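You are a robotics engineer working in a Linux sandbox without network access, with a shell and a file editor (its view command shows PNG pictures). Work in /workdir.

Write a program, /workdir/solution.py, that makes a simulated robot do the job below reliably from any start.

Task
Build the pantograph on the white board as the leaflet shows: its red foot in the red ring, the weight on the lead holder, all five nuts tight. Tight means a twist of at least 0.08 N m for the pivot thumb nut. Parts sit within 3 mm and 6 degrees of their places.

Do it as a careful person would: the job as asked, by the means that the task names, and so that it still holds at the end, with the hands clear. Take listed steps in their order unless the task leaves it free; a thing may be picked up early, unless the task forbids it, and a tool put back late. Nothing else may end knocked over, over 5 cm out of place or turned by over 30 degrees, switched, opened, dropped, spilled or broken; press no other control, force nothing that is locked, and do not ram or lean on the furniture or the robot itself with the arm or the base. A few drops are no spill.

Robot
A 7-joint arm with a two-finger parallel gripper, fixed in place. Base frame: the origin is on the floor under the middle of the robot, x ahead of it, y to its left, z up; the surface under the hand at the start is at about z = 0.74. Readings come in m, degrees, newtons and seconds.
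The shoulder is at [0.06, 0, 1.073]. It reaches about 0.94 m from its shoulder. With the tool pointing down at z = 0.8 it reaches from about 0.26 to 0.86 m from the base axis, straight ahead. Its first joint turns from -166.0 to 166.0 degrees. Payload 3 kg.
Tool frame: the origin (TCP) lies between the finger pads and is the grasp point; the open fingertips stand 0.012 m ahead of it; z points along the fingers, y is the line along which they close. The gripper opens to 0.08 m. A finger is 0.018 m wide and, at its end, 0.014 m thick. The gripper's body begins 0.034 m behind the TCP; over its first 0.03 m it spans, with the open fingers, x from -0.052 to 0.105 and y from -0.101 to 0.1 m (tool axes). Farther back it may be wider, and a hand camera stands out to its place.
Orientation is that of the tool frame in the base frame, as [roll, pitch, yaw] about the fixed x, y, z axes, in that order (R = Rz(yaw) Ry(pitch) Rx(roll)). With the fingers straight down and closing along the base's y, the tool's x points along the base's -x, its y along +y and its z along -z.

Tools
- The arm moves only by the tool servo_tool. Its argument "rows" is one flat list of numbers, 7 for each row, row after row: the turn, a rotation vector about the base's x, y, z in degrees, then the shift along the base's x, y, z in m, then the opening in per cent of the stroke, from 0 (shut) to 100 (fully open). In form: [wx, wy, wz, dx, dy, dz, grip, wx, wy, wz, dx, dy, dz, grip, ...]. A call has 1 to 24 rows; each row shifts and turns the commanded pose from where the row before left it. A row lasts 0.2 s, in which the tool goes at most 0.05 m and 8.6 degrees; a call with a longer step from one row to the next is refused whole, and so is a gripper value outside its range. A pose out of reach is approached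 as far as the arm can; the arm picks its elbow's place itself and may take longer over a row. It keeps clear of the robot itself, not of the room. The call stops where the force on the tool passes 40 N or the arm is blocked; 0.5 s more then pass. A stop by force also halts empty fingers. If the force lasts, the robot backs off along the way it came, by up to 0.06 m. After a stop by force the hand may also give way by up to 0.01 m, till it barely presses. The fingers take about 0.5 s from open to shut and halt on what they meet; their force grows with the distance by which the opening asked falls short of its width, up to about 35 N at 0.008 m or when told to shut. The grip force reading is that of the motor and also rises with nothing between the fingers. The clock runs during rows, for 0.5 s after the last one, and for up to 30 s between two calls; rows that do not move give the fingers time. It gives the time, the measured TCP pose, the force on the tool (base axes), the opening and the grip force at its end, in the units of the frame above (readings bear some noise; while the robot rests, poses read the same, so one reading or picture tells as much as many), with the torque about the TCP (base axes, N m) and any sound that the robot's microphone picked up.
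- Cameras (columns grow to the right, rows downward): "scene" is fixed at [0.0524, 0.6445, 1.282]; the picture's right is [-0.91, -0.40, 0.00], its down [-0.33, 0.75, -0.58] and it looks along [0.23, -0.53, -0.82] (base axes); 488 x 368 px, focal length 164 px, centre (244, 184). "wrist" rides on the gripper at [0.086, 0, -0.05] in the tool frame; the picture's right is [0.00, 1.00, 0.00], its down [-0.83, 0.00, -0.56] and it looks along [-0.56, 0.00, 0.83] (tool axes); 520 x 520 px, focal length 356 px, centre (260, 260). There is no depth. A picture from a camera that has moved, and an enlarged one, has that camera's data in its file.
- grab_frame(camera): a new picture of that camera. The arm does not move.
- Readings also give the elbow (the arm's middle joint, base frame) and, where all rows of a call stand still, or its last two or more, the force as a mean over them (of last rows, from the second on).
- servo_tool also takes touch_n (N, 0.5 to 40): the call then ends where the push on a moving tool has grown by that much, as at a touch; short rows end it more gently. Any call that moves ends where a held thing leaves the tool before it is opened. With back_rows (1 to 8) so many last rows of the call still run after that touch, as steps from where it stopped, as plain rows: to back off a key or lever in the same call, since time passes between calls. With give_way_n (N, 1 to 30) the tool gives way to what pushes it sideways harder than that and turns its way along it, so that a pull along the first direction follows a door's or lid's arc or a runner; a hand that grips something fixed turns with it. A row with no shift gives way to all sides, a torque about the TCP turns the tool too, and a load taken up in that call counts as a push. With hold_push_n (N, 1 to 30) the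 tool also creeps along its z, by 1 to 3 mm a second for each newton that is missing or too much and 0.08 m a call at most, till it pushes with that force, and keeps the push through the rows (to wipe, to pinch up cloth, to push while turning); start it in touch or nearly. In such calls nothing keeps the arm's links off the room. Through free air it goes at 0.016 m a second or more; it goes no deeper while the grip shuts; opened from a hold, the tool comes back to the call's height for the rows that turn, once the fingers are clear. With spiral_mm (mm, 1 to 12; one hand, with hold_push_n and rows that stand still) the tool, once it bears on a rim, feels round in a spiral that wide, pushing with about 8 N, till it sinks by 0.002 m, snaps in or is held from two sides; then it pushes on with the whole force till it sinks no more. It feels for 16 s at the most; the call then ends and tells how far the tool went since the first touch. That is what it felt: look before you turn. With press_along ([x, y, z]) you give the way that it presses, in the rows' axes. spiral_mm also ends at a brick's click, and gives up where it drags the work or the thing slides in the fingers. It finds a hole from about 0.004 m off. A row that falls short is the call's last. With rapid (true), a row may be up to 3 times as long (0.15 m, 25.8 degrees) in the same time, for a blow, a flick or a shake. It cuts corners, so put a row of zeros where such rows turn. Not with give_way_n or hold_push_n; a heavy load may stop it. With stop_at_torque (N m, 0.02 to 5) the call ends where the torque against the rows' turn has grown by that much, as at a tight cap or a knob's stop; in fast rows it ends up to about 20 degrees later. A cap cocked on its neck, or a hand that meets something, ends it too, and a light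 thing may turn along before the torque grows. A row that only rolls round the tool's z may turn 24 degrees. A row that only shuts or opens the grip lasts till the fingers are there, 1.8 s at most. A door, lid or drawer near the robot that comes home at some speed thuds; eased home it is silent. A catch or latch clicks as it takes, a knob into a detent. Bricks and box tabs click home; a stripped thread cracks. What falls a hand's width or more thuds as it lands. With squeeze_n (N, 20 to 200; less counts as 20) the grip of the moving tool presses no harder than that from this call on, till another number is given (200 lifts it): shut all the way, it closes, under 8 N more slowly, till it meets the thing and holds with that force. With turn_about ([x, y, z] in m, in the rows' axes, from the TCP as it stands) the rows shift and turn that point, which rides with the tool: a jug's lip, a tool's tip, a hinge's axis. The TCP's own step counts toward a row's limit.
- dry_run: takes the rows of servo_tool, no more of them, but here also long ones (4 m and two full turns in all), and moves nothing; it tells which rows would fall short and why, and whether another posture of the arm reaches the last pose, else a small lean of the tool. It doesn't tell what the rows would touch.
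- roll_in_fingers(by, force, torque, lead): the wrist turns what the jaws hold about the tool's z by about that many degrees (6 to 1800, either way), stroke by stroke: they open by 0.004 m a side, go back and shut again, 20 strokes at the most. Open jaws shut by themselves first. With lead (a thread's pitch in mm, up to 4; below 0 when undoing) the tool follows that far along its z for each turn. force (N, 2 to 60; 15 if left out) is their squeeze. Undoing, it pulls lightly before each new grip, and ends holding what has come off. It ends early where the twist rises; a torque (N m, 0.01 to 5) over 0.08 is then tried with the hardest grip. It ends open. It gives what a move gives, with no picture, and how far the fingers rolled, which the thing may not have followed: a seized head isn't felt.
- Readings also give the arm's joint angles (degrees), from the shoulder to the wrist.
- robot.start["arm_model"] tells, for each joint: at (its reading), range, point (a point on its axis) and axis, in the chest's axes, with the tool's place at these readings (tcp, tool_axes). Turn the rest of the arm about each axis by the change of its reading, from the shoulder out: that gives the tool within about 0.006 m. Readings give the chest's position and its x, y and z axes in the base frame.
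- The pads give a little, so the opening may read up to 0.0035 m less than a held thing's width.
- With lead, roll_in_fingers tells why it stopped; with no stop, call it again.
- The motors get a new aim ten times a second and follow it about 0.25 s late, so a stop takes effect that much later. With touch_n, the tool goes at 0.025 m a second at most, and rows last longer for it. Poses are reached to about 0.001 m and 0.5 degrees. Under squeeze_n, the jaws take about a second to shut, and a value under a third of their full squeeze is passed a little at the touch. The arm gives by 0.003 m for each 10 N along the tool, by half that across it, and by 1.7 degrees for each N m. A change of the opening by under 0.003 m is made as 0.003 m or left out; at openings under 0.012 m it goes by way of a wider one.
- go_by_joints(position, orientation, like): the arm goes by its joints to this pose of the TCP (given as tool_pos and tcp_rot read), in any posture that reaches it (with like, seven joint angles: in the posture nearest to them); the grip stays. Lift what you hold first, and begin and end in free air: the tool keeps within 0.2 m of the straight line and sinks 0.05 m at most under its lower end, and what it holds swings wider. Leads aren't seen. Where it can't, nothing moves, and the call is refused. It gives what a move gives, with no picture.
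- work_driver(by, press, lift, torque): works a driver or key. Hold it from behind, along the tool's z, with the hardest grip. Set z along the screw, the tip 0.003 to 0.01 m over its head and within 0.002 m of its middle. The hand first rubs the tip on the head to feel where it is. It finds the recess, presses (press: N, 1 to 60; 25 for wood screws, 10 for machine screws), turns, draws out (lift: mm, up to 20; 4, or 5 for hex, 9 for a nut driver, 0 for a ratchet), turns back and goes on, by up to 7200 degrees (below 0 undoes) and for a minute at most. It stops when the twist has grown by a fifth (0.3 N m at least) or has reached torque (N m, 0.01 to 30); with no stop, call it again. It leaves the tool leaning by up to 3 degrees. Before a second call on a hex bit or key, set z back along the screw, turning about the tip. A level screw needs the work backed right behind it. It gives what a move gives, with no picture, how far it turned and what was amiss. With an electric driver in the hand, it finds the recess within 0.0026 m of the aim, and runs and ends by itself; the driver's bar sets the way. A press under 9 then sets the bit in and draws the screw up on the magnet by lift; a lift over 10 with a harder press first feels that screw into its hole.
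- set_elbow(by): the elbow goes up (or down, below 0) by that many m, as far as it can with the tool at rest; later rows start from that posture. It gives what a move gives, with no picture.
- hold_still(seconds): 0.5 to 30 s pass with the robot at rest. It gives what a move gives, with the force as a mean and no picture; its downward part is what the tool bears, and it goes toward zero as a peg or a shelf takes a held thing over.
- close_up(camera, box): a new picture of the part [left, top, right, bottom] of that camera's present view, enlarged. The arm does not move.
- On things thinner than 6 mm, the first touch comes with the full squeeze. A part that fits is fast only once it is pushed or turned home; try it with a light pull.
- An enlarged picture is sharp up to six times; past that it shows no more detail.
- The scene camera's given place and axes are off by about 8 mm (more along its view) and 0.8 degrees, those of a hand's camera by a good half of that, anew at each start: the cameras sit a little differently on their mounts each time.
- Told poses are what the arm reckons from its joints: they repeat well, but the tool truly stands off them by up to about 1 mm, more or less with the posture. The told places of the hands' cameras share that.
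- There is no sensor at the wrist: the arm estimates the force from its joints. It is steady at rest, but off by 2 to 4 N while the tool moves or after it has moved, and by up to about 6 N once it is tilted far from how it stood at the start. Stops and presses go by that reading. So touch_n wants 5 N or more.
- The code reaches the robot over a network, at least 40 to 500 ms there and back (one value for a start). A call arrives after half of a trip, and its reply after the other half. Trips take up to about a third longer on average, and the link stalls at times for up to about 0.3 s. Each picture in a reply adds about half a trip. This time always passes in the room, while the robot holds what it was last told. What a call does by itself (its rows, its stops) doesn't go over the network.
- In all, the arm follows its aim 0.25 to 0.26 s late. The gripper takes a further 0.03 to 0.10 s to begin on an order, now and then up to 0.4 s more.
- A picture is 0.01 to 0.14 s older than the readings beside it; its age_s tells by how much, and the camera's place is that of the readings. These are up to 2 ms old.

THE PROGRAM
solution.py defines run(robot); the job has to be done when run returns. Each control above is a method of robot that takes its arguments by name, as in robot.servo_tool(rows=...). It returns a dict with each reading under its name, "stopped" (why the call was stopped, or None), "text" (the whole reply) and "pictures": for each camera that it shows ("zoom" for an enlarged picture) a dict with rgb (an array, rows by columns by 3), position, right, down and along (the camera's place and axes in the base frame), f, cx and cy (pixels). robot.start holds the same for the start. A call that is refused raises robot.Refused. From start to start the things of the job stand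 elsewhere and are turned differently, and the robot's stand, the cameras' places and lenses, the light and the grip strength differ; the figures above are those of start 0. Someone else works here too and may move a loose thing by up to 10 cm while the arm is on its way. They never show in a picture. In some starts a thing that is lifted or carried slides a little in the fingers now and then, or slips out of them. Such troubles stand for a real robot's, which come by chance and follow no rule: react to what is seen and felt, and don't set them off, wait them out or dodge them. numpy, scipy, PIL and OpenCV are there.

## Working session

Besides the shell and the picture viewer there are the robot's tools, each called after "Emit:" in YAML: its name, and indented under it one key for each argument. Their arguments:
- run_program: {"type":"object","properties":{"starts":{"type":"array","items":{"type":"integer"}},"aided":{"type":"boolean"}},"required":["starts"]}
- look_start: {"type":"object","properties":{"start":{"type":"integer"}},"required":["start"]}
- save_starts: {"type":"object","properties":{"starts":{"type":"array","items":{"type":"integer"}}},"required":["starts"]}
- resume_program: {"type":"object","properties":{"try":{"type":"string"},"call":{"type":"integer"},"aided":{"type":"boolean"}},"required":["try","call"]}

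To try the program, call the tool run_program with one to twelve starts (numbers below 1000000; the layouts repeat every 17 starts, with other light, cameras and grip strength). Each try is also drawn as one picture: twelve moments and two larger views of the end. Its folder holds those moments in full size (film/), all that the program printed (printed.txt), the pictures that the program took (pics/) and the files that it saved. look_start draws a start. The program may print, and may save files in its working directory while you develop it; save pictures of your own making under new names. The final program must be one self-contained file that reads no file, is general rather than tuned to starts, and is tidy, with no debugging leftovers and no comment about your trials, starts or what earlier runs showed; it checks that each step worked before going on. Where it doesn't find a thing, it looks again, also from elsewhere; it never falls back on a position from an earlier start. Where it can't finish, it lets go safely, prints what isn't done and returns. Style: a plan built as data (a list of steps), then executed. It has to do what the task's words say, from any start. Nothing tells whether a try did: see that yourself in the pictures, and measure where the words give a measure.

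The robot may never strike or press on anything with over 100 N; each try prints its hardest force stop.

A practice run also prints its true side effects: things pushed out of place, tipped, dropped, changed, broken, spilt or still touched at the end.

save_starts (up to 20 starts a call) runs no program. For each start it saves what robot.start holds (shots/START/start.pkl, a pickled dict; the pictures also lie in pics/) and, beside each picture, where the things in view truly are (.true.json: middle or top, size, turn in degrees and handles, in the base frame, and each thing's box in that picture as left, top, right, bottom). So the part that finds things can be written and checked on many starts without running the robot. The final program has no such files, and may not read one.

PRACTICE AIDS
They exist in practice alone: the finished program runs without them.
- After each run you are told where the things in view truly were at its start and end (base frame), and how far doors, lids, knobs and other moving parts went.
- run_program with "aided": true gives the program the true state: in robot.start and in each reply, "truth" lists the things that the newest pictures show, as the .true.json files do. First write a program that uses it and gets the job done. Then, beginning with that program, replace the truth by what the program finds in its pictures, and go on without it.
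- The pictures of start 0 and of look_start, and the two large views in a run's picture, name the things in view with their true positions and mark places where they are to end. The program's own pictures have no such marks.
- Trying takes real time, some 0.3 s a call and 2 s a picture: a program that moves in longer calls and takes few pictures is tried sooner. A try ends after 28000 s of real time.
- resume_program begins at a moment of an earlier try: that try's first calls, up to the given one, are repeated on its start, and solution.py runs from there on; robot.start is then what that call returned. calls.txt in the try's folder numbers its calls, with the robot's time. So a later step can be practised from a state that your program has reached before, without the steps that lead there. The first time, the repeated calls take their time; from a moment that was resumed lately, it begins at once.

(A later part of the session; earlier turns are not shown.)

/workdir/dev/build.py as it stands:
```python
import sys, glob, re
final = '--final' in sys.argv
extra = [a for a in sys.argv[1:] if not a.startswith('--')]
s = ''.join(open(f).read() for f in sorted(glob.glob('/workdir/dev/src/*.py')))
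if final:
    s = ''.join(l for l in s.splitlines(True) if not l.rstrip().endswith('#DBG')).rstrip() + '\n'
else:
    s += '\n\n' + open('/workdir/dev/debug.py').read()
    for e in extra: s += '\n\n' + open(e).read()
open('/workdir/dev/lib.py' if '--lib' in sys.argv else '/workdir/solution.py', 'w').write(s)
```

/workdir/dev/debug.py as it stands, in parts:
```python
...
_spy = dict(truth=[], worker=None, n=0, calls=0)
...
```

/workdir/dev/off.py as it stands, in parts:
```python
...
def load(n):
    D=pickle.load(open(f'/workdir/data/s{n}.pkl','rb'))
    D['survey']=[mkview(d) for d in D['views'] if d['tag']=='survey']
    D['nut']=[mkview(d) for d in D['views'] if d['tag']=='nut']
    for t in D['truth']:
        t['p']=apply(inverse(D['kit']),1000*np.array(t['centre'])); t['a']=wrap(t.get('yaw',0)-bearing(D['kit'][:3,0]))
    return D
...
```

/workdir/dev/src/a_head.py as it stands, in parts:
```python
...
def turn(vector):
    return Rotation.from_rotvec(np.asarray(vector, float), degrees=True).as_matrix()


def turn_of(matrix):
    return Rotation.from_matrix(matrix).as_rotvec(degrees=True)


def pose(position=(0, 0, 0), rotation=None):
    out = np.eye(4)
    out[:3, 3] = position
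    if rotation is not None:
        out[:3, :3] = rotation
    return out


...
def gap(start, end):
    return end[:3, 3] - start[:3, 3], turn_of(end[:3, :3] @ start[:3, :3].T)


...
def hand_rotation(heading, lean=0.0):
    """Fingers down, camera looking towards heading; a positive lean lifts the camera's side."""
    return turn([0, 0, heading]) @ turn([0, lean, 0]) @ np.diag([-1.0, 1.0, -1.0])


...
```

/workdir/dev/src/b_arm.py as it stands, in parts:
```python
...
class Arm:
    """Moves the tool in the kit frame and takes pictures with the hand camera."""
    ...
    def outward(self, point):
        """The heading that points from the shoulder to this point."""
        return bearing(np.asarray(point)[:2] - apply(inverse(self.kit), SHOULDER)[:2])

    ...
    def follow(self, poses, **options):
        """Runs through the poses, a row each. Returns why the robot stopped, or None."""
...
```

View /workdir/runs/018_start37/film.png

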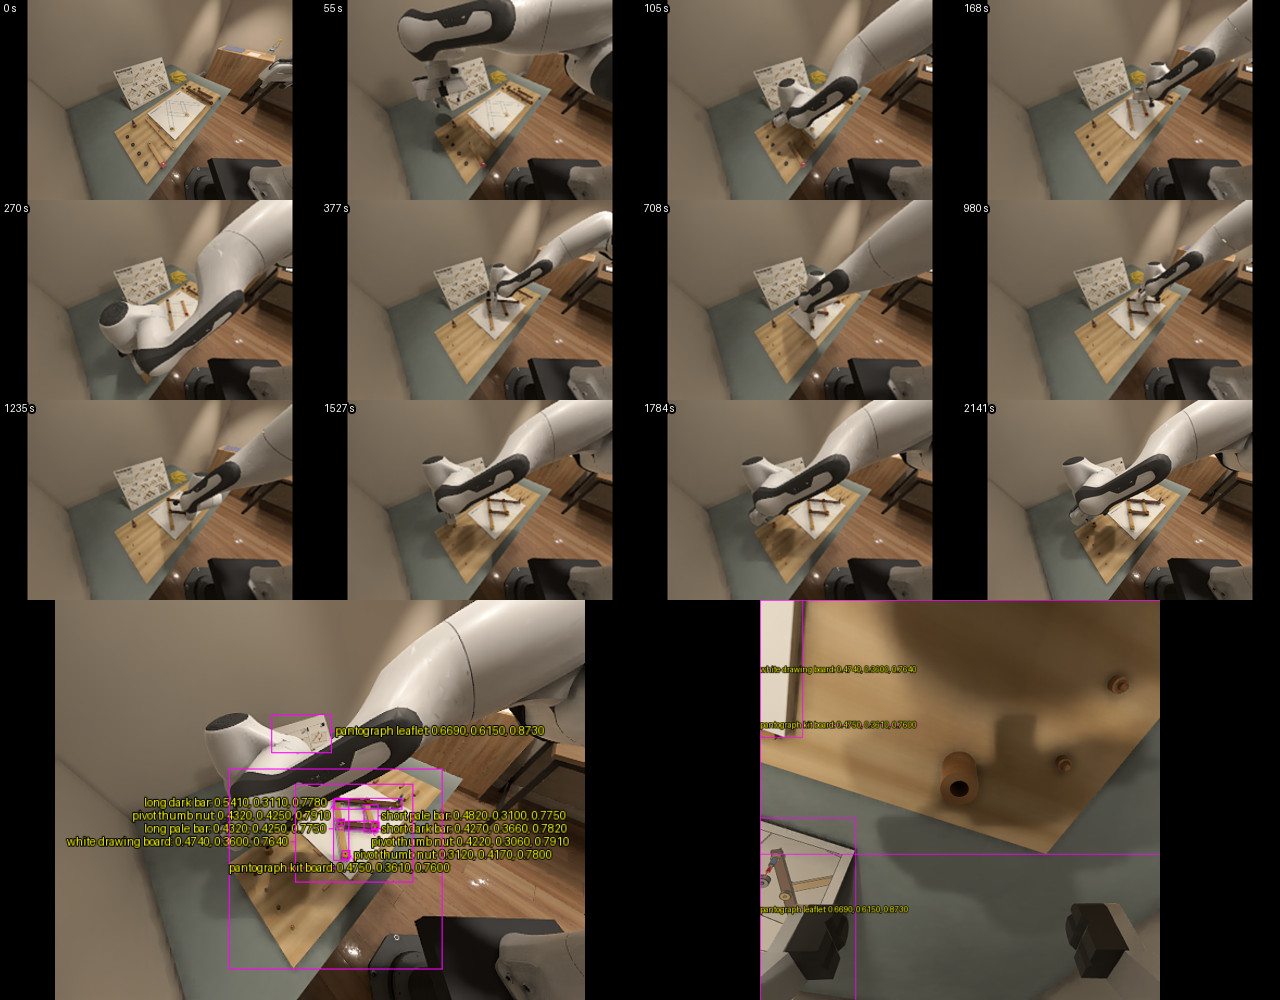

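```bash
cd /workdir && for s in 34 36 37 40; do echo $s $(stat -c %y runs/018_start$s/o001.jpg runs/018_start$s/trace.txt | cut -c12-19) ; done; ls runs/018_start37 | grep -v '^[or][0-9]' ; python3 - <<'E'
import pickle
r=pickle.load(open('runs/018_start37/r098.pkl','rb'))
for t in r['truth']: print(t)
E
grep -v '^   #' runs/018_start40/trace.txt | cut -c1-200 | sed -n '/STEP nut tight on the left/,$p' | head -30
```

```text
34 04:25:55 04:30:59
36 04:25:54 04:31:50
37 04:26:04 05:15:27
40 04:26:00 04:44:57
calls.txt
film
film.png
pics
printed.txt
solution.py
trace.txt
{'name': 'long pale bar', 'centre': [0.432, 0.426, 0.775], 'size': [0.262, 0.022, 0.031], 'yaw': 4.0, 'tilt': 0, 'foot_top_z': [0.759, 0.79]}
{'name': 'short pale bar', 'centre': [0.481, 0.31, 0.775], 'size': [0.142, 0.022, 0.031], 'yaw': 3.0, 'tilt': 0, 'foot_top_z': [0.759, 0.79]}
{'name': 'nylon washer', 'centre': [0.421, 0.307, 0.776], 'size': [0.019, 0.019, 0.004], 'yaw': -146.0, 'tilt': 0, 'foot_top_z': [0.774, 0.778]}
{'name': 'nylon washer', 'centre': [0.541, 0.313, 0.776], 'size': [0.019, 0.019, 0.004], 'yaw': -137.0, 'tilt': 0, 'foot_top_z': [0.774, 0.778]}
{'name': 'nylon washer', 'centre': [0.551, 0.434, 0.776], 'size': [0.019, 0.019, 0.004], 'yaw': 177.0, 'tilt': 0, 'foot_top_z': [0.774, 0.778]}
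{'name': 'long dark bar', 'centre': [0.541, 0.313, 0.777], 'size': [0.264, 0.022, 0.037], 'yaw': -95.0, 'tilt': 0, 'foot_top_z': [0.759, 0.796]}
{'name': 'short dark bar', 'centre': [0.427, 0.366, 0.781], 'size': [0.142, 0.022, 0.007], 'yaw': 85.0, 'tilt': 0, 'foot_top_z': [0.778, 0.785]}
{'name': 'lead holder', 'centre': [0.33, 0.661, 0.789], 'size': [0.012, 0.012, 0.08], 'yaw': -45.0, 'tilt': 0, 'foot_top_z': [0.749, 0.829]}
{'name': 'pivot thumb nut', 'centre': [0.422, 0.307, 0.795], 'size': [0.024, 0.024, 0.012], 'yaw': -63.0, 'tilt': 0, 'foot_top_z': [0.789, 0.801]}
{'name': 'white drawing board', 'centre': [0.474, 0.361, 0.764], 'size': [0.39, 0.262, 0.03], 'yaw': -45.0, 'tilt': 0, 'foot_top_z': [0.749, 0.779]}
{'name': 'pantograph kit board', 'centre': [0.475, 0.361, 0.76], 'size': [0.86, 0.33, 0.041], 'yaw': -45.0, 'tilt': 0, 'foot_top_z': [0.74, 0.781]}
{'name': 'pantograph leaflet', 'centre': [0.669, 0.615, 0.873], 'size': [0.42, 0.193, 0.265], 'yaw': -48.0, 'tilt': 0, 'foot_top_z': [0.74, 1.005]}
STEP nut tight on the left stud
TROUBLE the hand did not get there: out of reach
063 inspect nut fit 0.94 at [334.8  42.1 -10. ] yaw 0.00 tilt 0.0 ERR [-0.5  0.2  0.2] tilt 0
064 before grasp nut fit 0.93 at [334.8  41.7 -10.6] yaw 0.00 tilt 0.1 d [ 0.02 -0.42 -0.58] [-0.1  -0.05  0.  ] ERR [-0.5 -0.2 -0.4] tilt 0
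065 in hand nut fit 0.93 at [334.2  41.8   8.2] yaw 105.21 tilt 0.1 d [0.07 0.34 0.81] [-0.04 -0.34 -0.  ] ERR [-1.  -0.2  0.3] tilt 0
066 seat stud in its hole fit 0.77 at [-76.9  16.3   0.5] yaw -0.00 tilt 0.0 d [ 0.61 -0.31  0.48] [-0.02  0.01  0.  ]
067 in hand nut fit 0.92 at [-77.6  16.   42.9] yaw 134.93 tilt 0.4 d [-0.18 -0.    0.07] [ 0.02 -0.17  0.  ] ERR [ 0.  -1.2  0.1] tilt 1
hover miss [-0.17 -0.08  8.01] [-0.05 -0.23 -0.17]
lowered 4.81
068 seated nut fit 0.94 at [-76.5  16.2  29.8] yaw 135.00 tilt 0.3 d [-0.27 -0.22  3.8 ] [0.2  0.19 0.  ] ERR [-0.3  0.5 -0. ] tilt 0
rolled 400 None 3.801583113933617
069 seated nut fit 0.92 at [-76.1  16.9  27.7] yaw 135.00 tilt 0.9 d [-0.26 -0.98  1.7 ] [ 0.22 -0.87 -0.  ] ERR [-1.2  1.   0.9] tilt 0
rolled 1800 None 1.7024291432393426
070 seated nut fit 0.82 at [-76.6  16.2  25.5] yaw 135.00 tilt 0.4 d [-0.28 -0.12 -0.51] [ 0.04 -0.35  0.  ] ERR [-1.8  0.4 -0.4] tilt 0
rolled 720 the twist at the wrist rose to the torque asked for -0.5148933857577802
STEP nut tight on the top stud
071 inspect nut fit 0.89 at [ 279.  -191.    -6.9] yaw 0.00 tilt 180.0 ERR [-0.8 -0.2  0.2] tilt 180
072 before grasp nut fit 0.91 at [ 278.8 -191.3   -7. ] yaw -0.00 tilt 180.0 d [-0.21  0.35  0.06] [ 0.01 -0.04  0.  ] ERR [-1.  -0.5  0.2] tilt 180
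TROUBLE the nut is not in the fingers
073 inspect nut fit 0.94 at [ 279.5 -190.6   -7. ] yaw 0.00 tilt 180.0 ERR [-0.3  0.2  0.1] tilt 180
074 before grasp nut fit 0.91 at [ 278.9 -191.1   -7. ] yaw 0.00 tilt 179.9 d [-0.64  0.49 -0.01] [-0.    0.06 -0.  ] ERR [-0.9 -0.3  0.1] tilt 180
TROUBLE the nut is not in the fingers
075 inspect nut fit 0.90 at [ 279.  -189.8   -6.6] yaw 0.00 tilt 180.0 ERR [-0.1  0.3  0.5] tilt 180
076 before grasp nut fit 0.89 at [ 278.5 -190.3   -7.1] yaw 0.00 tilt 179.9 d [-0.44  0.53  0.45] [ 0.01  0.06 -0.  ] ERR [-0.5 -0.3  0.1] tilt 180
TROUBLE the nut is not in the fingers
077 inspect nut fit 0.89 at [ 278.7 -189.6   -6.4] yaw 0.00 tilt 180.0 ERR [-0.4  0.5  0.8] tilt 180
078 before grasp nut fit 0.91 at [ 278.2 -190.2   -7. ] yaw -0.00 tilt 180.0 d [-0.48  0.58  0.65] [-0.01 -0.03  0.  ] ERR [-0.9 -0.1  0.1] tilt 180
TROUBLE the nut is not in the fingers
079 inspect nut fit 0.90 at [ 278.3 -189.    -6.8] yaw 0.00 tilt 180.0 ERR [-0.1  0.3  0.3] tilt 180
080 before grasp nut fit 0.95 at [ 278.4 -189.7   -6.6] yaw -0.00 tilt 179.9 d [ 0.11  0.64 -0.2 ] [ 0.06 -0.11  0.  ] ERR [-0.  -0.3  0.5] tilt 180
```

```bash
cd /workdir && sed -n '/STEP nut tight on the left/,/STEP nut tight on the top/p' runs/018_start37/trace.txt | cut -c1-260 | tail -22; grep -B3 -A2 'out of reach' runs/018_start40/trace.txt | cut -c1-420;  grep -B4 -m1 'not in the fingers' runs/018_start40/trace.txt | cut -c1-300
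```

```text
   # 304 609.8 servo_tool {'rows': 15} [-113.    51.7   89.1] h-224.9 l0.5 F [1.3, -1.0, 0.0] T [0.04, 0.17, -0.09] w 0.0215 32.9 q7 -33.3 
   # 306 611.7 servo_tool {'rows': 2} [-77.6  16.   65.8] h-225.0 l0.0 F [1.3, 0.5, 0.1] T [-0.05, 0.27, 0.0] w 0.0215 33.5 q7 -36.1 
066 seat stud in its hole fit 0.77 at [-76.4  18.7   0.6] yaw 0.00 tilt 0.1 d [1.17 2.08 0.57] [ 0.03  0.04 -0.  ]
   # 308 613.6 servo_tool {'rows': 1} [-76.6  18.2  55.6] h-224.9 l0.3 F [2.0, 0.0, 0.3] T [-0.03, 0.15, -0.08] w 0.0215 32.6 q7 -37.1 
067 in hand nut fit 0.93 at [-76.5  17.9  42.5] yaw 135.07 tilt 1.0 d [-0.55 -0.01  0.24] [-0.02  0.82  0.  ] ERR [-0.2 -0.8  0.4] tilt 0
   # 310 615.4 servo_tool {'rows': 1} [-77.2  18.9  45.9] h-225.0 l0.1 F [1.5, 0.8, 1.8] T [-0.29, 0.06, -0.03] w 0.0215 33.2 q7 -36.8 
   # 311 616.5 servo_tool {'rows': 1} [-77.2  18.9  46.2] h-225.0 l0.2 F [1.3, 0.4, 1.1] T [-0.2, 0.04, -0.01] w 0.0215 32.6 q7 -36.9 
   # 312 617.6 servo_tool {'rows': 1} [-76.4  18.1  46. ] h-225.0 l0.2 F [1.4, 0.2, 2.0] T [-0.04, 0.14, -0.09] w 0.0215 33.1 q7 -37.0 
hover miss [-0.49  0.46  7.7 ] [-0.06 -0.19 -0.03]
   # 313 619.3 servo_tool {'rows': 3, 'touch_n': 6} [-76.2  18.6  43.1] h-225.0 l0.1 F [1.3, -0.2, 2.4] T [-0.08, 0.34, 0.03] w 0.0215 33.0 q7 -36.9 stopped in row 3: the force on the tool changed by as much as was asked; the commanded pose now lies on the row
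lowered 4.8
   # 314 646.5 roll_in_fingers {'by': 400, 'force': 15, 'torque': 0.15, 'lead': 1.0} [-76.1  17.9  42.3] h-265.2 l0.2 F [1.1, -0.9, 0.1] T [-0.06, 0.2, 0.03] w 0.0347 0.0 q7 0.0 fingers rolled: 400.0 | strokes: 4
068 seated nut fit 0.95 at [-76.2  18.6  30.2] yaw 135.00 tilt 0.7 d [-0.08 -0.12  4.18] [ 0.48  0.56 -0.  ] ERR [ 0.1 -0.   0.1] tilt 0
rolled 400 None 4.176357417396417
   # 316 707.6 roll_in_fingers {'by': 1800, 'force': 15, 'torque': 0.15, 'lead': 1.0} [-75.9  17.5  40.8] h-45.9 l0.5 F [0.3, -0.8, 0.7] T [0.0, -0.04, 0.0] w 0.0347 0.0 q7 118.6 fingers rolled: 1040.0 | strokes: 7
069 seated nut fit 0.76 at [-76.3  18.6  28.5] yaw 134.99 tilt 0.8 d [-0.23  0.07  2.49] [-0.26 -0.8  -0.02] ERR [-0.6  0.5  1.4] tilt 0
rolled 1800 None 2.4901032106433334
   # 318 741.0 roll_in_fingers {'by': 720, 'force': 15, 'torque': 0.15, 'lead': 1.0} [-75.3  17.1  40.5] h-218.5 l0.4 F [0.8, -1.7, 0.3] T [0.19, 0.08, 0.0] w 0.0347 0.1 q7 -38.9 fingers rolled: 216.0 | strokes: 4 | stopped: the twist at the wrist rose to the 
070 seated nut fit 0.74 at [-76.5  18.3  25.7] yaw 135.00 tilt 0.1 d [-0.15  0.4  -0.31] [ 0.04  0.13 -0.  ] ERR [-1.6  1.  -0.4] tilt 0
rolled 720 the twist at the wrist rose to the torque asked for -0.3110473897061894
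   # 320 743.8 servo_tool {'rows': 5} [-74.9  16.6  85.6] h-218.4 l0.4 F [0.9, 1.7, -0.7] T [-0.14, 0.13, -0.23] w 0.0347 0.1 q7 -40.4 
STEP nut tight on the top stud
   # 285 535.8 servo_tool {'rows': 1} [-153.8  -75.3   72.9] h53.5 l0.9 F [1.8, 0.7, -0.5] T [-0.13, 0.12, -0.1] w 0.0799 0.0 q7 39.8 
   # 286 541.7 servo_tool {'rows': 24} [302.4 103.2  95. ] h-143.6 l26.8 F [1.8, 0.5, -0.6] T [0.18, 0.1, 0.02] w 0.0799 0.1 q7 -128.4 
   # 287 543.1 servo_tool {'rows': 3} [359.2 126.7  97.9] h-123.3 l30.0 F [1.6, 0.2, 0.4] T [0.15, 0.06, 0.04] w 0.0799 0.0 q7 -159.2 
   # 289 547.3 servo_tool {'rows': 22} [375.7 116.2 100.3] h-206.5 l5.4 F [1.6, 0.3, 1.5] T [0.09, 0.15, -0.02] w 0.0799 0.0 q7 -94.9 out of reach, approached as far as the arm can: row 14 (row 14: the arm is stretched; short by 0.002 m and 3.0 degrees)
TROUBLE the hand did not get there: out of reach
   # 290 548.2 servo_tool {'rows': 1} [375.7 116.2 100.5] h-206.4 l5.5 F [1.4, 0.6, 1.3] T [0.03, 0.12, -0.04] w 0.0799 0.1 q7 -95.0 
   # 291 549.4 servo_tool {'rows': 1} [375.4 115.9 109.2] h-206.4 l5.5 F [-0.6, 0.8, 0.6] T [0.03, -0.08, -0.07] w 0.0799 0.2 q7 -94.8 
   # 329 728.8 servo_tool {'rows': 3} [ 279.2 -191.8   30.5] h29.9 l27.0 F [2.5, 0.6, 1.2] T [0.16, 0.18, 0.14] w 0.0369 0.1 q7 35.4 
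   # 330 729.7 servo_tool {'rows': 1} [ 278.7 -191.8   19.5] h29.9 l26.9 F [0.2, -0.4, 2.3] T [0.26, 0.1, 0.22] w 0.0369 0.1 q7 35.7 
   # 331 731.5 servo_tool {'rows': 5, 'touch_n': 8} [ 279.2 -191.8    5.9] h29.9 l27.0 F [2.8, -1.0, 0.7] T [0.27, 0.11, 0.2] w 0.0369 0.1 q7 36.1 
   # 332 732.7 servo_tool {'rows': 1} [ 279.2 -191.8    6. ] h29.9 l27.0 F [3.3, -1.1, 1.4] T [0.3, 0.2, 0.2] w 0.0118 40.2 q7 36.1 
TROUBLE the nut is not in the fingers
```

```bash
cd /workdir && python3 - <<'E'
import pickle,glob
for s in (34,36,37,40):
    last=None
    for f in sorted(glob.glob(f'runs/018_start{s}/r*.pkl')):
        r=pickle.load(open(f,'rb'))
        b=[(t['centre'][:2],t['yaw']) for t in r['truth'] if t['name']=='white drawing board']
        k=[(t['centre'][:2],t['yaw']) for t in r['truth'] if t['name']=='pantograph kit board']
        if b and k and (b,k)!=last: print(s,f[-8:],r['tag'],r['shape'],b,k,r['kit'][:2,3].round(1)); last=(b,k)
E
sed -n '/STEP long dark/,/STEP short dark/p' runs/018_start37/trace.txt | cut -c1-200 | tail -22
```

```text
34 r001.pkl inspect long pale bar [([0.438, 0.396], -45.0)] [([0.438, 0.396], -45.0)] [437.6 395.2]
37 r001.pkl inspect long pale bar [([0.474, 0.361], -45.0)] [([0.474, 0.361], -45.0)] [472.8 359.9]
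37 r046.pkl seated long dark bar [([0.475, 0.361], -45.0)] [([0.475, 0.361], -45.0)] [472.8 359.9]
37 r078.pkl seated nut [([0.474, 0.361], -45.0)] [([0.475, 0.361], -45.0)] [472.8 359.9]
37 r099.pkl seated nut [([0.474, 0.36], -45.0)] [([0.475, 0.361], -45.0)] [472.8 359.9]
40 r001.pkl inspect long pale bar [([0.509, 0.325], -45.0)] [([0.509, 0.325], -45.0)] [508.6 324.9]
40 r070.pkl seated nut [([0.51, 0.325], -45.0)] [([0.509, 0.325], -45.0)] [508.6 324.9]
   # 210 360.4 servo_tool {'rows': 1} [253.7  49.1  32.5] h83.6 l0.7 F [1.8, -0.4, -0.3] T [-0.12, 0.1, -0.1] w 0.0347 0.0 q7 -4.4 
   # 211 362.3 servo_tool {'rows': 5, 'touch_n': 8} [253.6  48.9  18.2] h83.6 l0.4 F [2.2, -0.6, 0.8] T [-0.02, 0.24, -0.04] w 0.0347 0.2 q7 -4.4 
   # 212 363.6 servo_tool {'rows': 1} [253.6  48.8  17.8] h83.6 l0.4 F [2.2, -0.6, 0.8] T [-0.05, 0.23, -0.05] w 0.0211 32.9 q7 -4.4 
   # 213 365.1 servo_tool {'rows': 3} [253.4  48.9  35.8] h83.5 l0.5 F [0.3, -2.1, -1.2] T [0.25, 0.06, -0.35] w 0.0211 33.3 q7 -4.9 
041 in hand long dark bar fit 0.89 at [258.2  90.7  31.4] yaw -96.31 tilt 0.9 d [0.31 0.04 0.41] [ 0.03  0.73 -0.1 ] ERR [-0.4 -0.4  1. ] yaw -0.21 tilt 0
   # 215 368.5 servo_tool {'rows': 9} [ 2.6 55.  69.8] h-229.7 l0.7 F [-0.2, -0.5, -1.5] T [0.06, 0.07, -0.1] w 0.0211 33.4 q7 -22.9 
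   # 217 370.6 servo_tool {'rows': 3} [50.8 97.4 68.8] h-229.8 l0.7 F [0.4, -0.7, -1.1] T [-0.03, -0.06, -0.16] w 0.0211 33.1 q7 -27.9 
042 seat stud with its washer fit 0.82 at [ -1.  110.3  -0. ] yaw 0.00 tilt 0.0 d [-1.03  2.07 -0.01] [0.   0.01 0.  ]
043 seat stud with its washer fit 0.79 at [78.1 17.6  0.6] yaw -0.00 tilt 0.1 d [0.58 0.99 0.64] [ 0.05 -0.01 -0.  ]
   # 219 372.8 servo_tool {'rows': 2} [27.1 77.9 48.3] h-229.4 l0.5 F [1.0, -0.3, -0.4] T [0.09, 0.2, -0.12] w 0.0211 32.9 q7 -24.7 
044 in hand long dark bar fit 0.94 at [ -0.5 109.8  42. ] yaw -49.48 tilt 0.8 d [ 0.13 -0.04  0.22] [-0.   -0.76 -0.06] ERR [ 0.3 -0.7  0.9] yaw -0.38 tilt 1
   # 221 374.7 servo_tool {'rows': 1} [26.7 78.  40.1] h-229.3 l0.3 F [1.7, -0.3, -0.6] T [-0.13, 0.08, -0.06] w 0.0211 33.3 q7 -24.7 
hover miss [-0.04  0.28 15.2 ] [-0.23 -0.16  0.05]
   # 222 376.9 servo_tool {'rows': 5, 'touch_n': 6} [26.  78.4 25.6] h-229.3 l0.3 F [1.2, 0.3, 2.2] T [0.05, 0.09, 0.16] w 0.0211 33.4 q7 -24.1 stopped in row 5: the force on the tool changed by as mu
lowered 0.81
045 in hand long dark bar fit 0.81 at [ -0.1 110.6  20.5] yaw -49.87 tilt 0.2 d [-0.13 -0.32 -0.14] [ 0.14  0.41 -0.34] ERR [-0.7 -1.1  1.5] yaw -0.78 tilt 0
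   # 224 379.2 servo_tool {'rows': 1} [26.7 78.  25.6] h-229.4 l0.1 F [0.7, -0.4, 1.3] T [-0.06, 0.17, -0.06] w 0.03 0.1 q7 -24.1 
   # 225 381.1 servo_tool {'rows': 5} [26.8 77.6 70.3] h-229.4 l0.0 F [0.6, -1.6, -0.4] T [0.15, 0.16, -0.2] w 0.03 0.1 q7 -26.0 
   # 227 383.2 servo_tool {'rows': 1} [26.4 77.7 70.1] h-229.3 l0.1 F [0.7, -1.0, -0.4] T [0.03, 0.08, -0.21] w 0.08 0.1 q7 -25.9 
   # 228 385.1 servo_tool {'rows': 5} [ 58.4  50.5 175.3] h-236.4 l29.8 F [2.0, -1.7, -2.0] T [0.0, 0.09, -0.36] w 0.08 0.0 q7 -21.6 
046 seated long dark bar fit 0.73 at [  0.6 111.3  19.3] yaw -49.76 tilt 0.2 d [-0.57  1.4   0.04] [ 0.08  0.13 -0.24] ERR [ 0.3 -0.3  0.4] yaw 0.34 tilt 0
STEP short dark bar on the left and red studs
```

```bash
cd /workdir
cat > dev/x_wrist.py <<'E'
def run(robot):
    arm = Arm(robot)
    _spy['worker'] = None
    print([(j['range']) for j in robot.start['arm_model']['joints']] if 'joints' in robot.start['arm_model'] else robot.start['arm_model'])
    def to(p, heading, lean=0):
        poses = []
        a = arm.aim; b = pose(p, hand_rotation(heading, lean))
        r = turn_of(b[:3,:3] @ a[:3,:3].T); s = b[:3,3]-a[:3,3]
        n = int(max(1, np.linalg.norm(r)/7.5+1, np.linalg.norm(s)/40+1))
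        arm.follow([pose(a[:3,3]+s*k/n, turn(r*k/n)@a[:3,:3]) for k in range(1,n+1)])
        t = arm.tool
        extra = [l for l in arm.reply['text'].splitlines() if 'reach' in l]
        print(np.round(p), 'turn', round(heading - arm.outward(p)), 'miss', np.round(np.linalg.norm(t[:3,3]-p),1), round(np.linalg.norm(gap(t,b)[1]),1), arm.reply['joint angles'], arm.reply['elbow'][2], [e[-70:] for e in extra])
    for p in (np.array([616,220,100.]), np.array([700,160,100.])):
        o = arm.outward(p)
        for t in (0, 90, 170, 195, 205, 215, 225, 240, 170, 90, 0): to(p, o+t)
    p = np.array([500,400,100.]); o = arm.outward(p)
    for t in (0, -90, -110, -120, -130, -140, -155, -90, 0): to(p, o+t)
E
python3 dev/build.py dev/x_wrist.py
```

```text
(no output)
```

Emit:
run_program:
  starts: [34]

```text
start 34: the program ran to its end; ended at 59 s after 31 calls; force stops 0; side effects: none; picture: runs/019_start34/film.png
truly, at the start (base frame, m): long pale bar middle [0.262, 0.573, 0.765], turned 45.0 degrees; short pale bar middle [0.124, 0.561, 0.765], turned -143.0 degrees; long dark bar middle [0.616, 0.22, 0.769], turned 45.0 degrees; short dark bar middle [0.619, 0.131, 0.764], turned 45.0 degrees; ring weight middle [0.729, 0.211, 0.755], turned 82.0 degrees; pivot thumb nut middle [0.655, 0.107, 0.755], turned 155.0 degrees; pivot thumb nut middle [0.705, 0.153, 0.755], turned 151.0 degrees; pivot thumb nut middle [0.772, 0.187, 0.755], turned -150.0 degrees; pivot thumb nut middle [0.722, 0.269, 0.755], turned 49.0 degrees; white drawing board middle [0.438, 0.396, 0.764], turned -45.0 degrees; pantograph kit board middle [0.438, 0.396, 0.76], turned -45.0 degrees; pantograph leaflet middle [0.628, 0.609, 0.873], turned -45.0 degrees
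truly, at the end (base frame, m): long pale bar middle [0.262, 0.573, 0.765], turned 45.0 degrees; short pale bar middle [0.124, 0.561, 0.765], turned -143.0 degrees; long dark bar middle [0.616, 0.22, 0.769], turned 45.0 degrees; short dark bar middle [0.619, 0.131, 0.764], turned 45.0 degrees; white drawing board middle [0.438, 0.396, 0.764], turned -45.0 degrees; pantograph kit board middle [0.438, 0.396, 0.76], turned -45.0 degrees; pantograph leaflet middle [0.628, 0.609, 0.873], turned -45.0 degrees; yellow t-shirt middle [0.917, 0.337, 0.762], its own corners (two of the hem, then the upper outer ends) [[0.898, 0.285, 0.743], [0.916, 0.344, 0.742], [0.984, 0.316, 0.741], [0.805, 0.387, 0.741]], the middle of its top edge [0.924, 0.394, 0.742], 22% lying open
.1, 116.3, -22.1, 39.5, -190.5] 1.313 []
[616. 220. 100.] turn 215 miss 0.4 0.3 [-8.8, 30.2, 31.1, 115.9, -23.5, 40.4, -199.5] 1.3112 []
[616. 220. 100.] turn 225 miss 0.7 0.2 [-13.4, 31.6, 36.0, 115.7, -27.8, 41.4, -206.7] 1.307 []
[616. 220. 100.] turn 240 miss 0.6 0.4 [-32.1, 44.6, 57.4, 113.5, -49.6, 50.7, -208.7] 1.2668 []
[616. 220. 100.] turn 170 miss 0.1 0.4 [-23.1, 36.7, 46.7, 114.7, -37.9, 45.0, -145.2] 1.2921 []
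[616. 220. 100.] turn 90 miss 0.2 0.3 [-10.2, 30.5, 32.5, 116.0, -24.7, 40.3, -73.5] 1.31 []
[616. 220. 100.] turn 0 miss 0.9 0.3 [4.5, 27.0, 17.3, 116.5, -12.5, 38.5, 8.3] 1.3189 []
[700. 160. 100.] turn 0 miss 0.6 0.2 [1.6, 35.5, 13.7, 101.4, -11.1, 44.6, 6.7] 1.2841 []
[700. 160. 100.] turn 90 miss 0.5 0.5 [-12.0, 38.8, 29.2, 100.9, -24.8, 46.7, -75.4] 1.2739 []
[700. 160. 100.] turn 170 miss 0.1 0.3 [-23.7, 44.8, 43.5, 99.7, -38.0, 51.5, -147.7] 1.2552 []
[700. 160. 100.] turn 195 miss 0.4 0.3 [-26.4, 46.8, 47.1, 99.5, -41.9, 52.9, -170.9] 1.248 []
[700. 160. 100.] turn 205 miss 0.5 0.2 [-27.3, 47.7, 48.4, 99.3, -43.3, 53.5, -179.8] 1.245 []
[700. 160. 100.] turn 215 miss 0.5 0.3 [-28.4, 48.6, 49.8, 99.2, -44.8, 54.1, -189.5] 1.2419 []
[700. 160. 100.] turn 225 miss 0.7 0.3 [-29.3, 49.4, 51.1, 99.1, -46.1, 54.8, -198.8] 1.2391 []
[700. 160. 100.] turn 240 miss 1.1 0.3 [-35.5, 57.4, 61.2, 97.9, -56.8, 61.6, -209.1] 1.2101 []
[700. 160. 100.] turn 170 miss 0.1 0.5 [-30.0, 50.5, 52.5, 98.5, -47.4, 56.4, -142.8] 1.2349 []
[700. 160. 100.] turn 90 miss 0.7 0.2 [-21.5, 43.4, 40.7, 100.1, -35.4, 50.2, -69.0] 1.2598 []
[700. 160. 100.] turn 0 miss 0.9 0.2 [-8.4, 37.6, 25.0, 101.3, -20.8, 45.7, 12.8] 1.278 []
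[500. 400. 100.] turn 0 miss 0.6 0.3 [8.0, 30.9, 35.1, 116.5, -27.2, 40.8, 18.0] 1.3101 []
[500. 400. 100.] turn -90 miss 0.8 0.2 [23.2, 26.9, 19.3, 117.4, -13.7, 37.8, 99.1] 1.3201 []
[500. 400. 100.] turn -110 miss 0.1 0.3 [27.2, 26.4, 15.3, 117.3, -11.0, 37.9, 117.5] 1.321 []
[500. 400. 100.] turn -120 miss 0.7 0.3 [45.0, 25.3, -2.7, 117.7, 2.4, 37.1, 118.5] 1.3231 []
[500. 400. 100.] turn -130 miss 0.5 0.1 [65.2, 27.5, -23.2, 117.3, 16.8, 38.3, 118.7] 1.3179 []
[500. 400. 100.] turn -140 miss 0.2 0.3 [82.1, 33.3, -41.0, 116.1, 32.6, 42.4, 118.3] 1.3031 []
[500. 400. 100.] turn -155 miss 1.1 0.1 [102.7, 53.8, -66.6, 113.1, 60.5, 58.2, 118.8] 1.233 []
[500. 400. 100.] turn -90 miss 0.7 0.4 [97.5, 45.6, -59.0, 114.1, 51.6, 51.6, 57.3] 1.2639 []
[500. 400. 100.] turn 0 miss 0.6 0.2 [86.9, 35.9, -46.2, 115.6, 37.6, 44.4, -24.5] 1.2951 []
```

```bash
cd /workdir
python3 - <<'E'
import cv2, numpy as np
ims=[cv2.imread(f'runs/018_start37/o{n}.jpg') for n in (101,102,103,104,105,106)]
row=np.hstack(ims); h=row.shape[1]//2
cv2.imwrite('tmp/v.png', cv2.resize(np.vstack([row[:,:h],row[:,h:]]),None,fx=0.75,fy=0.75,interpolation=cv2.INTER_AREA))
E
grep -v '^   #' runs/018_start36/trace.txt | cut -c1-200 | sed -n '/STEP long pale/,/STEP washer/p'
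```

```text
STEP long pale bar on the post
001 inspect long pale bar fit 0.71 at [-250.1 -120.1   -2.2] yaw 89.98 tilt 0.3 ERR [-0.4 -0.9 -0.9] yaw -0.06 tilt 0
002 before grasp long pale bar fit 0.29 at [-251.6 -124.2   -4.4] yaw 89.54 tilt 0.3 d [-4.15  0.55 -2.14] [-0.   -0.04 -0.44] ERR [-23.5 -56.   -3. ] yaw 0.50 tilt 0
TROUBLE the long pale bar is no longer where it was
003 inspect long pale bar fit 0.71 at [-228.5  -68.5   -3.9] yaw 89.36 tilt 0.4 ERR [-0.1 -0.3 -1.8] yaw 0.32 tilt 0
004 before grasp long pale bar fit 0.62 at [-228.4  -71.2   -5. ] yaw 89.47 tilt 0.4 d [-2.72  0.1  -1.16] [0.   0.01 0.11] ERR [-0.3 -3.  -3. ] yaw 0.43 tilt 0
005 in hand long pale bar fit 0.45 at [-229.2  -69.8   13.7] yaw 89.41 tilt 0.2 d [ 1.37 -0.77 -0.2 ] [-0.01  0.17 -0.6 ] ERR [-0.2 -0.8 -1.8] yaw 0.37 tilt 0
006 in hand long pale bar fit 0.52 at [-228.7  -71.5   16. ] yaw 90.13 tilt 2.9 d [-0.33  0.24 -4.11] [0.07 3.14 0.14] ERR [-1.2 -2.3 -5.7] yaw 1.09 tilt 0
007 seat post fit 0.79 at [-155.   -75.7    0.1] yaw -0.00 tilt 0.1 d [-0.01 -0.69  0.13] [ 0.11 -0.02 -0.  ]
008 in hand long pale bar fit 0.54 at [-154.1  -74.2   33.3] yaw 49.85 tilt 0.3 d [1.58 0.06 0.11] [0.   0.15 0.11] ERR [-1.1 -0.4 -5.8] yaw 0.81 tilt 3
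009 in hand long pale bar fit 0.56 at [-154.1  -74.2   33.3] yaw 49.77 tilt 0.2 d [ 1.66 -0.13  0.82] [-0.01 -0.17  0.03] ERR [-0.9 -0.5 -5.1] yaw 0.73 tilt 3
hover miss [ 0.52 -0.03 15.  ] [0.12 0.08 0.01]
lowered 0.3
010 in hand long pale bar fit 0.55 at [-155.   -75.1    8.9] yaw 49.82 tilt 0.4 d [ 0.58 -0.    0.11] [-0.01  0.23  0.  ] ERR [-0.4  0.1 -5.3] yaw 0.78 tilt 2
011 in hand long pale bar fit 0.56 at [-155.5  -75.7    8.5] yaw 49.74 tilt 0.4 d [-0.23 -0.12  0.6 ] [-0.   -0.2  -0.07] ERR [-0.9 -0.6 -4.8] yaw 0.70 tilt 2
012 seated long pale bar fit 0.66 at [-154.7  -75.6    7.9] yaw 49.43 tilt 0.3 d [ 0.29 -0.94  0.21] [ 0.22 -0.14 -0.34] ERR [ 0.5 -1.  -0.4] yaw 0.39 tilt 0
STEP short pale bar with its red foot in the ring
013 inspect short pale bar fit 0.68 at [-292.3  -83.1   -1.1] yaw 88.20 tilt 0.4 ERR [0.1 0.1 0.6] yaw 0.16 tilt 0
014 before grasp short pale bar fit 0.82 at [-293.5  -82.9   -1.1] yaw 88.27 tilt 0.4 d [ 0.12  1.23 -0.01] [0.01 0.04 0.07] ERR [-1.1  0.3  0.6] yaw 0.24 tilt 0
015 in hand short pale bar fit 0.78 at [-294.4  -82.6   17.9] yaw 88.29 tilt 0.4 d [0.55 0.76 0.25] [0.41 0.61 0.06] ERR [-1.2  0.   0.9] yaw 0.25 tilt 0
016 seat ring fit 0.86 at [ -0.1 -73.8   0.3] yaw 0.00 tilt 0.1 d [-0.08  1.22  0.31] [-0.08 -0.06  0.  ]
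017 in hand short pale bar fit 0.83 at [ -0.7 -73.5  24.6] yaw 48.05 tilt 0.5 d [-0.14 -0.01 -0.32] [ 0.18  0.38 -0.07] ERR [-0.1  0.6  0.6] yaw 0.01 tilt 0
hover miss [-0.31  0.65  7.25] [ 0.22 -0.04 -0.14]
lowered 0.3
018 in hand short pale bar fit 0.85 at [ -0.4 -73.5   9.7] yaw 48.09 tilt 0.6 d [ 0.03 -0.05  0.02] [ 0.18  0.54 -0.01] ERR [-0.6 -0.1  0.4] yaw 0.05 tilt 0
019 seated short pale bar fit 0.71 at [ -0.4 -73.5   9.3] yaw 48.13 tilt 0.5 d [-0.04  0.29  0.76] [-0.13  0.47 -0.15] ERR [-0.7 -0.1  0.2] yaw 0.09 tilt 0
STEP washer on the left stud
```

View /workdir/tmp/v.png

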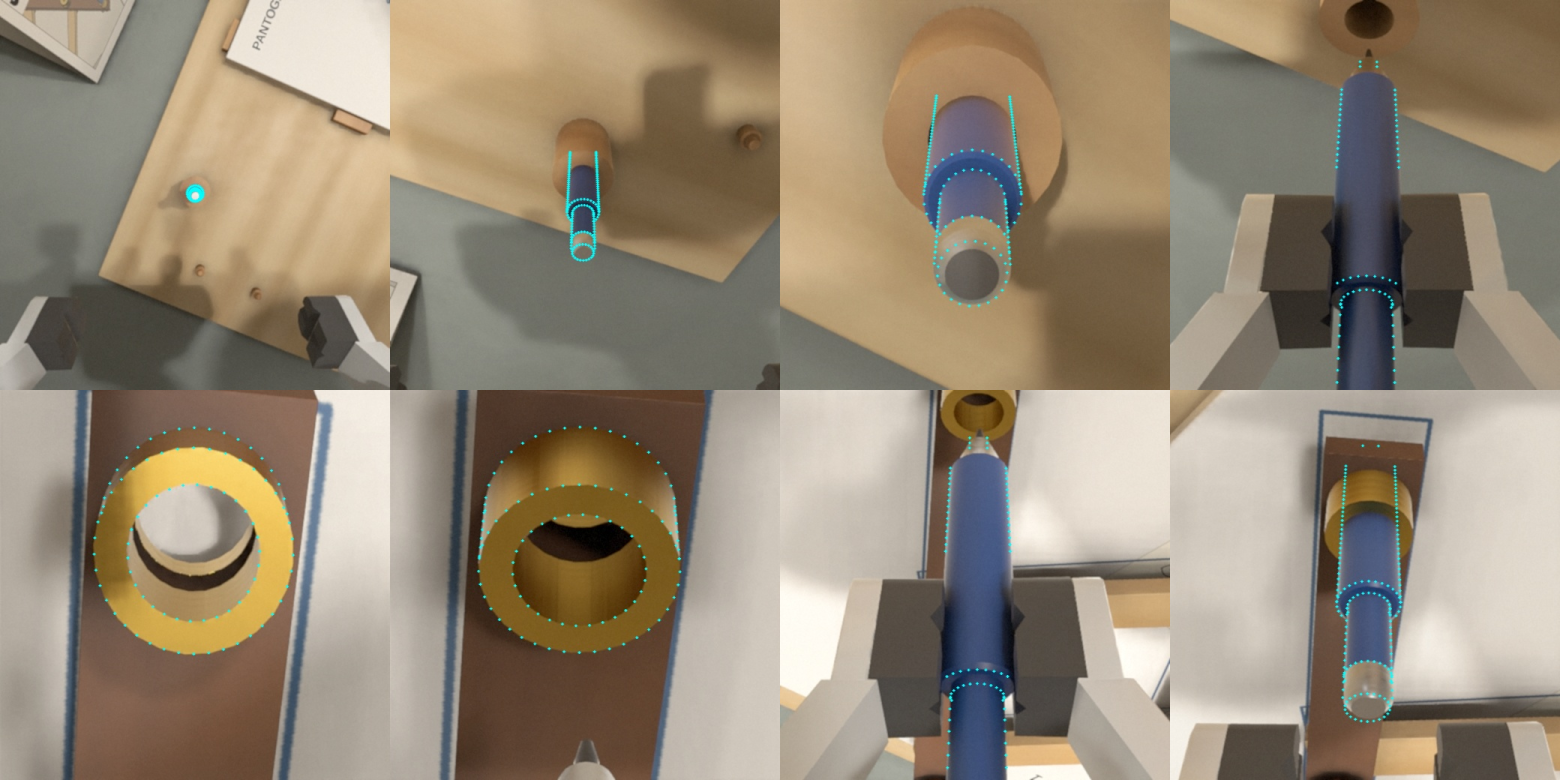

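```bash
cd /workdir && cat > dev/sheet.py <<'E'
import cv2, numpy as np, sys
run=sys.argv[1]; ns=[int(a) for a in sys.argv[2:]]
tiles=[]
for n in ns:
    im=cv2.imread(f'/workdir/runs/{run}/o{n:03d}.jpg')
    for k in range(im.shape[1]//520):
        t=im[:,520*k:520*k+520].copy(); cv2.putText(t,str(n),(5,25),0,0.8,(0,0,255),2); tiles.append(t)
cols=min(3,len(tiles))
while len(tiles)%cols: tiles.append(np.zeros_like(tiles[0]))
cv2.imwrite('/workdir/tmp/v.png', np.vstack([np.hstack(tiles[i:i+cols]) for i in range(0,len(tiles),cols)]))
E
python3 dev/sheet.py 018_start36 3 4 5 6 9; sed -n '/^003 /,/^012 /p' runs/018_start36/trace.txt | cut -c1-170 | grep '#'
```

```text
   # 46 90.5 servo_tool {'rows': 1} [-277.4   21.8  156.3] h26.7 l0.4 F [-0.8, 0.0, 0.7] T [-0.17, -0.21, -0.09] w 0.0346 0.1 q7 74.6 
   # 47 96.0 servo_tool {'rows': 24} [-240.5  -58.7   92.2] h-146.2 l0.3 F [-0.5, 0.0, 0.3] T [-0.18, -0.08, -0.16] w 0.0346 0.1 q7 -99.3 
   # 48 98.1 servo_tool {'rows': 7} [-229.9  -81.4   74.3] h-90.7 l0.6 F [-1.0, 0.3, 0.6] T [-0.04, -0.08, -0.25] w 0.0346 0.1 q7 -149.9 
   # 50 99.8 servo_tool {'rows': 3} [-228.5  -34.2   28.7] h-90.6 l0.4 F [-1.0, 0.5, 1.1] T [-0.22, -0.26, -0.16] w 0.0346 0.0 q7 -151.8 
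   # 51 100.7 servo_tool {'rows': 1} [-228.7  -34.9   17.6] h-90.7 l0.4 F [-0.9, 0.6, 0.8] T [0.03, -0.22, -0.27] w 0.0346 0.0 q7 -151.5 
   # 52 101.6 servo_tool {'rows': 1} [-228.6  -35.1   17.8] h-90.7 l0.5 F [-0.8, 0.6, 0.9] T [-0.01, -0.14, -0.26] w 0.0346 0.0 q7 -151.5 
   # 53 103.3 servo_tool {'rows': 5, 'touch_n': 8} [-228.4  -35.1    3.6] h-90.7 l0.4 F [-1.5, 0.9, 1.4] T [-0.11, -0.28, -0.31] w 0.0346 0.1 q7 -151.2 
   # 54 104.4 servo_tool {'rows': 1} [-228.4  -35.1    3.6] h-90.1 l0.5 F [-1.4, 0.7, 1.9] T [-0.1, -0.33, -0.3] w 0.0214 22.4 q7 -151.7 
   # 55 105.7 servo_tool {'rows': 3} [-228.5  -35.6   21.7] h-90.2 l0.4 F [-0.6, 0.9, -0.5] T [-0.28, -0.16, -0.14] w 0.0214 22.3 q7 -151.6 
   # 57 107.8 servo_tool {'rows': 3} [-228.3  -34.2   76.9] h-90.0 l0.4 F [-0.6, 0.7, -0.1] T [-0.23, -0.11, -0.29] w 0.0214 22.0 q7 -152.7 
   # 58 109.7 servo_tool {'rows': 6} [-109.6  -69.7   77.8] h-130.3 l3.5 F [-0.8, 0.3, -0.1] T [-0.12, -0.19, -0.24] w 0.0214 21.9 q7 -123.4 
   # 59 110.8 servo_tool {'rows': 2} [-108.8  -70.3   60.8] h-130.3 l3.4 F [-1.3, 0.7, 1.8] T [-0.18, -0.02, -0.32] w 0.0214 22.2 q7 -123.9 
   # 61 112.4 servo_tool {'rows': 3} [-157.9  -28.9   60.8] h-130.4 l3.2 F [-1.4, -1.6, 1.5] T [0.16, -0.15, -0.24] w 0.0214 21.6 q7 -120.3 
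   # 63 114.0 servo_tool {'rows': 2} [-131.9  -47.9   40.3] h-130.4 l3.2 F [-1.0, 0.9, 0.5] T [-0.05, -0.03, -0.23] w 0.0214 22.0 q7 -122.0 
   # 65 115.8 servo_tool {'rows': 1} [-132.5  -48.9   30.4] h-130.4 l3.0 F [-1.3, 0.8, 0.8] T [-0.01, -0.08, -0.2] w 0.0214 21.6 q7 -123.6 
   # 66 117.4 servo_tool {'rows': 5, 'touch_n': 6} [-133.1  -48.8   16.1] h-130.4 l3.1 F [-1.2, 0.1, 0.2] T [-0.05, -0.21, -0.26] w 0.0214 22.4 q7 -123.5 
   # 68 119.3 servo_tool {'rows': 1} [-133.1  -49.2   15.7] h-130.4 l3.1 F [-1.2, 0.2, 0.6] T [-0.05, -0.24, -0.25] w 0.0304 0.1 q7 -123.5 
   # 69 121.0 servo_tool {'rows': 5} [-133.1  -49.9   61.1] h-130.4 l3.1 F [-1.4, -0.5, 0.9] T [-0.02, -0.11, -0.32] w 0.0304 0.1 q7 -122.3 
   # 71 122.6 servo_tool {'rows': 1} [-132.7  -49.8   60. ] h-130.4 l3.1 F [-1.5, -0.2, 1.1] T [0.0, -0.16, -0.3] w 0.0799 0.0 q7 -122.3 
   # 72 124.3 servo_tool {'rows': 5} [-97.6  -5.3 167.7] h-126.2 l30.0 F [-1.1, -0.1, 1.3] T [-0.05, 0.03, -0.31] w 0.0799 0.1 q7 -87.6 
```

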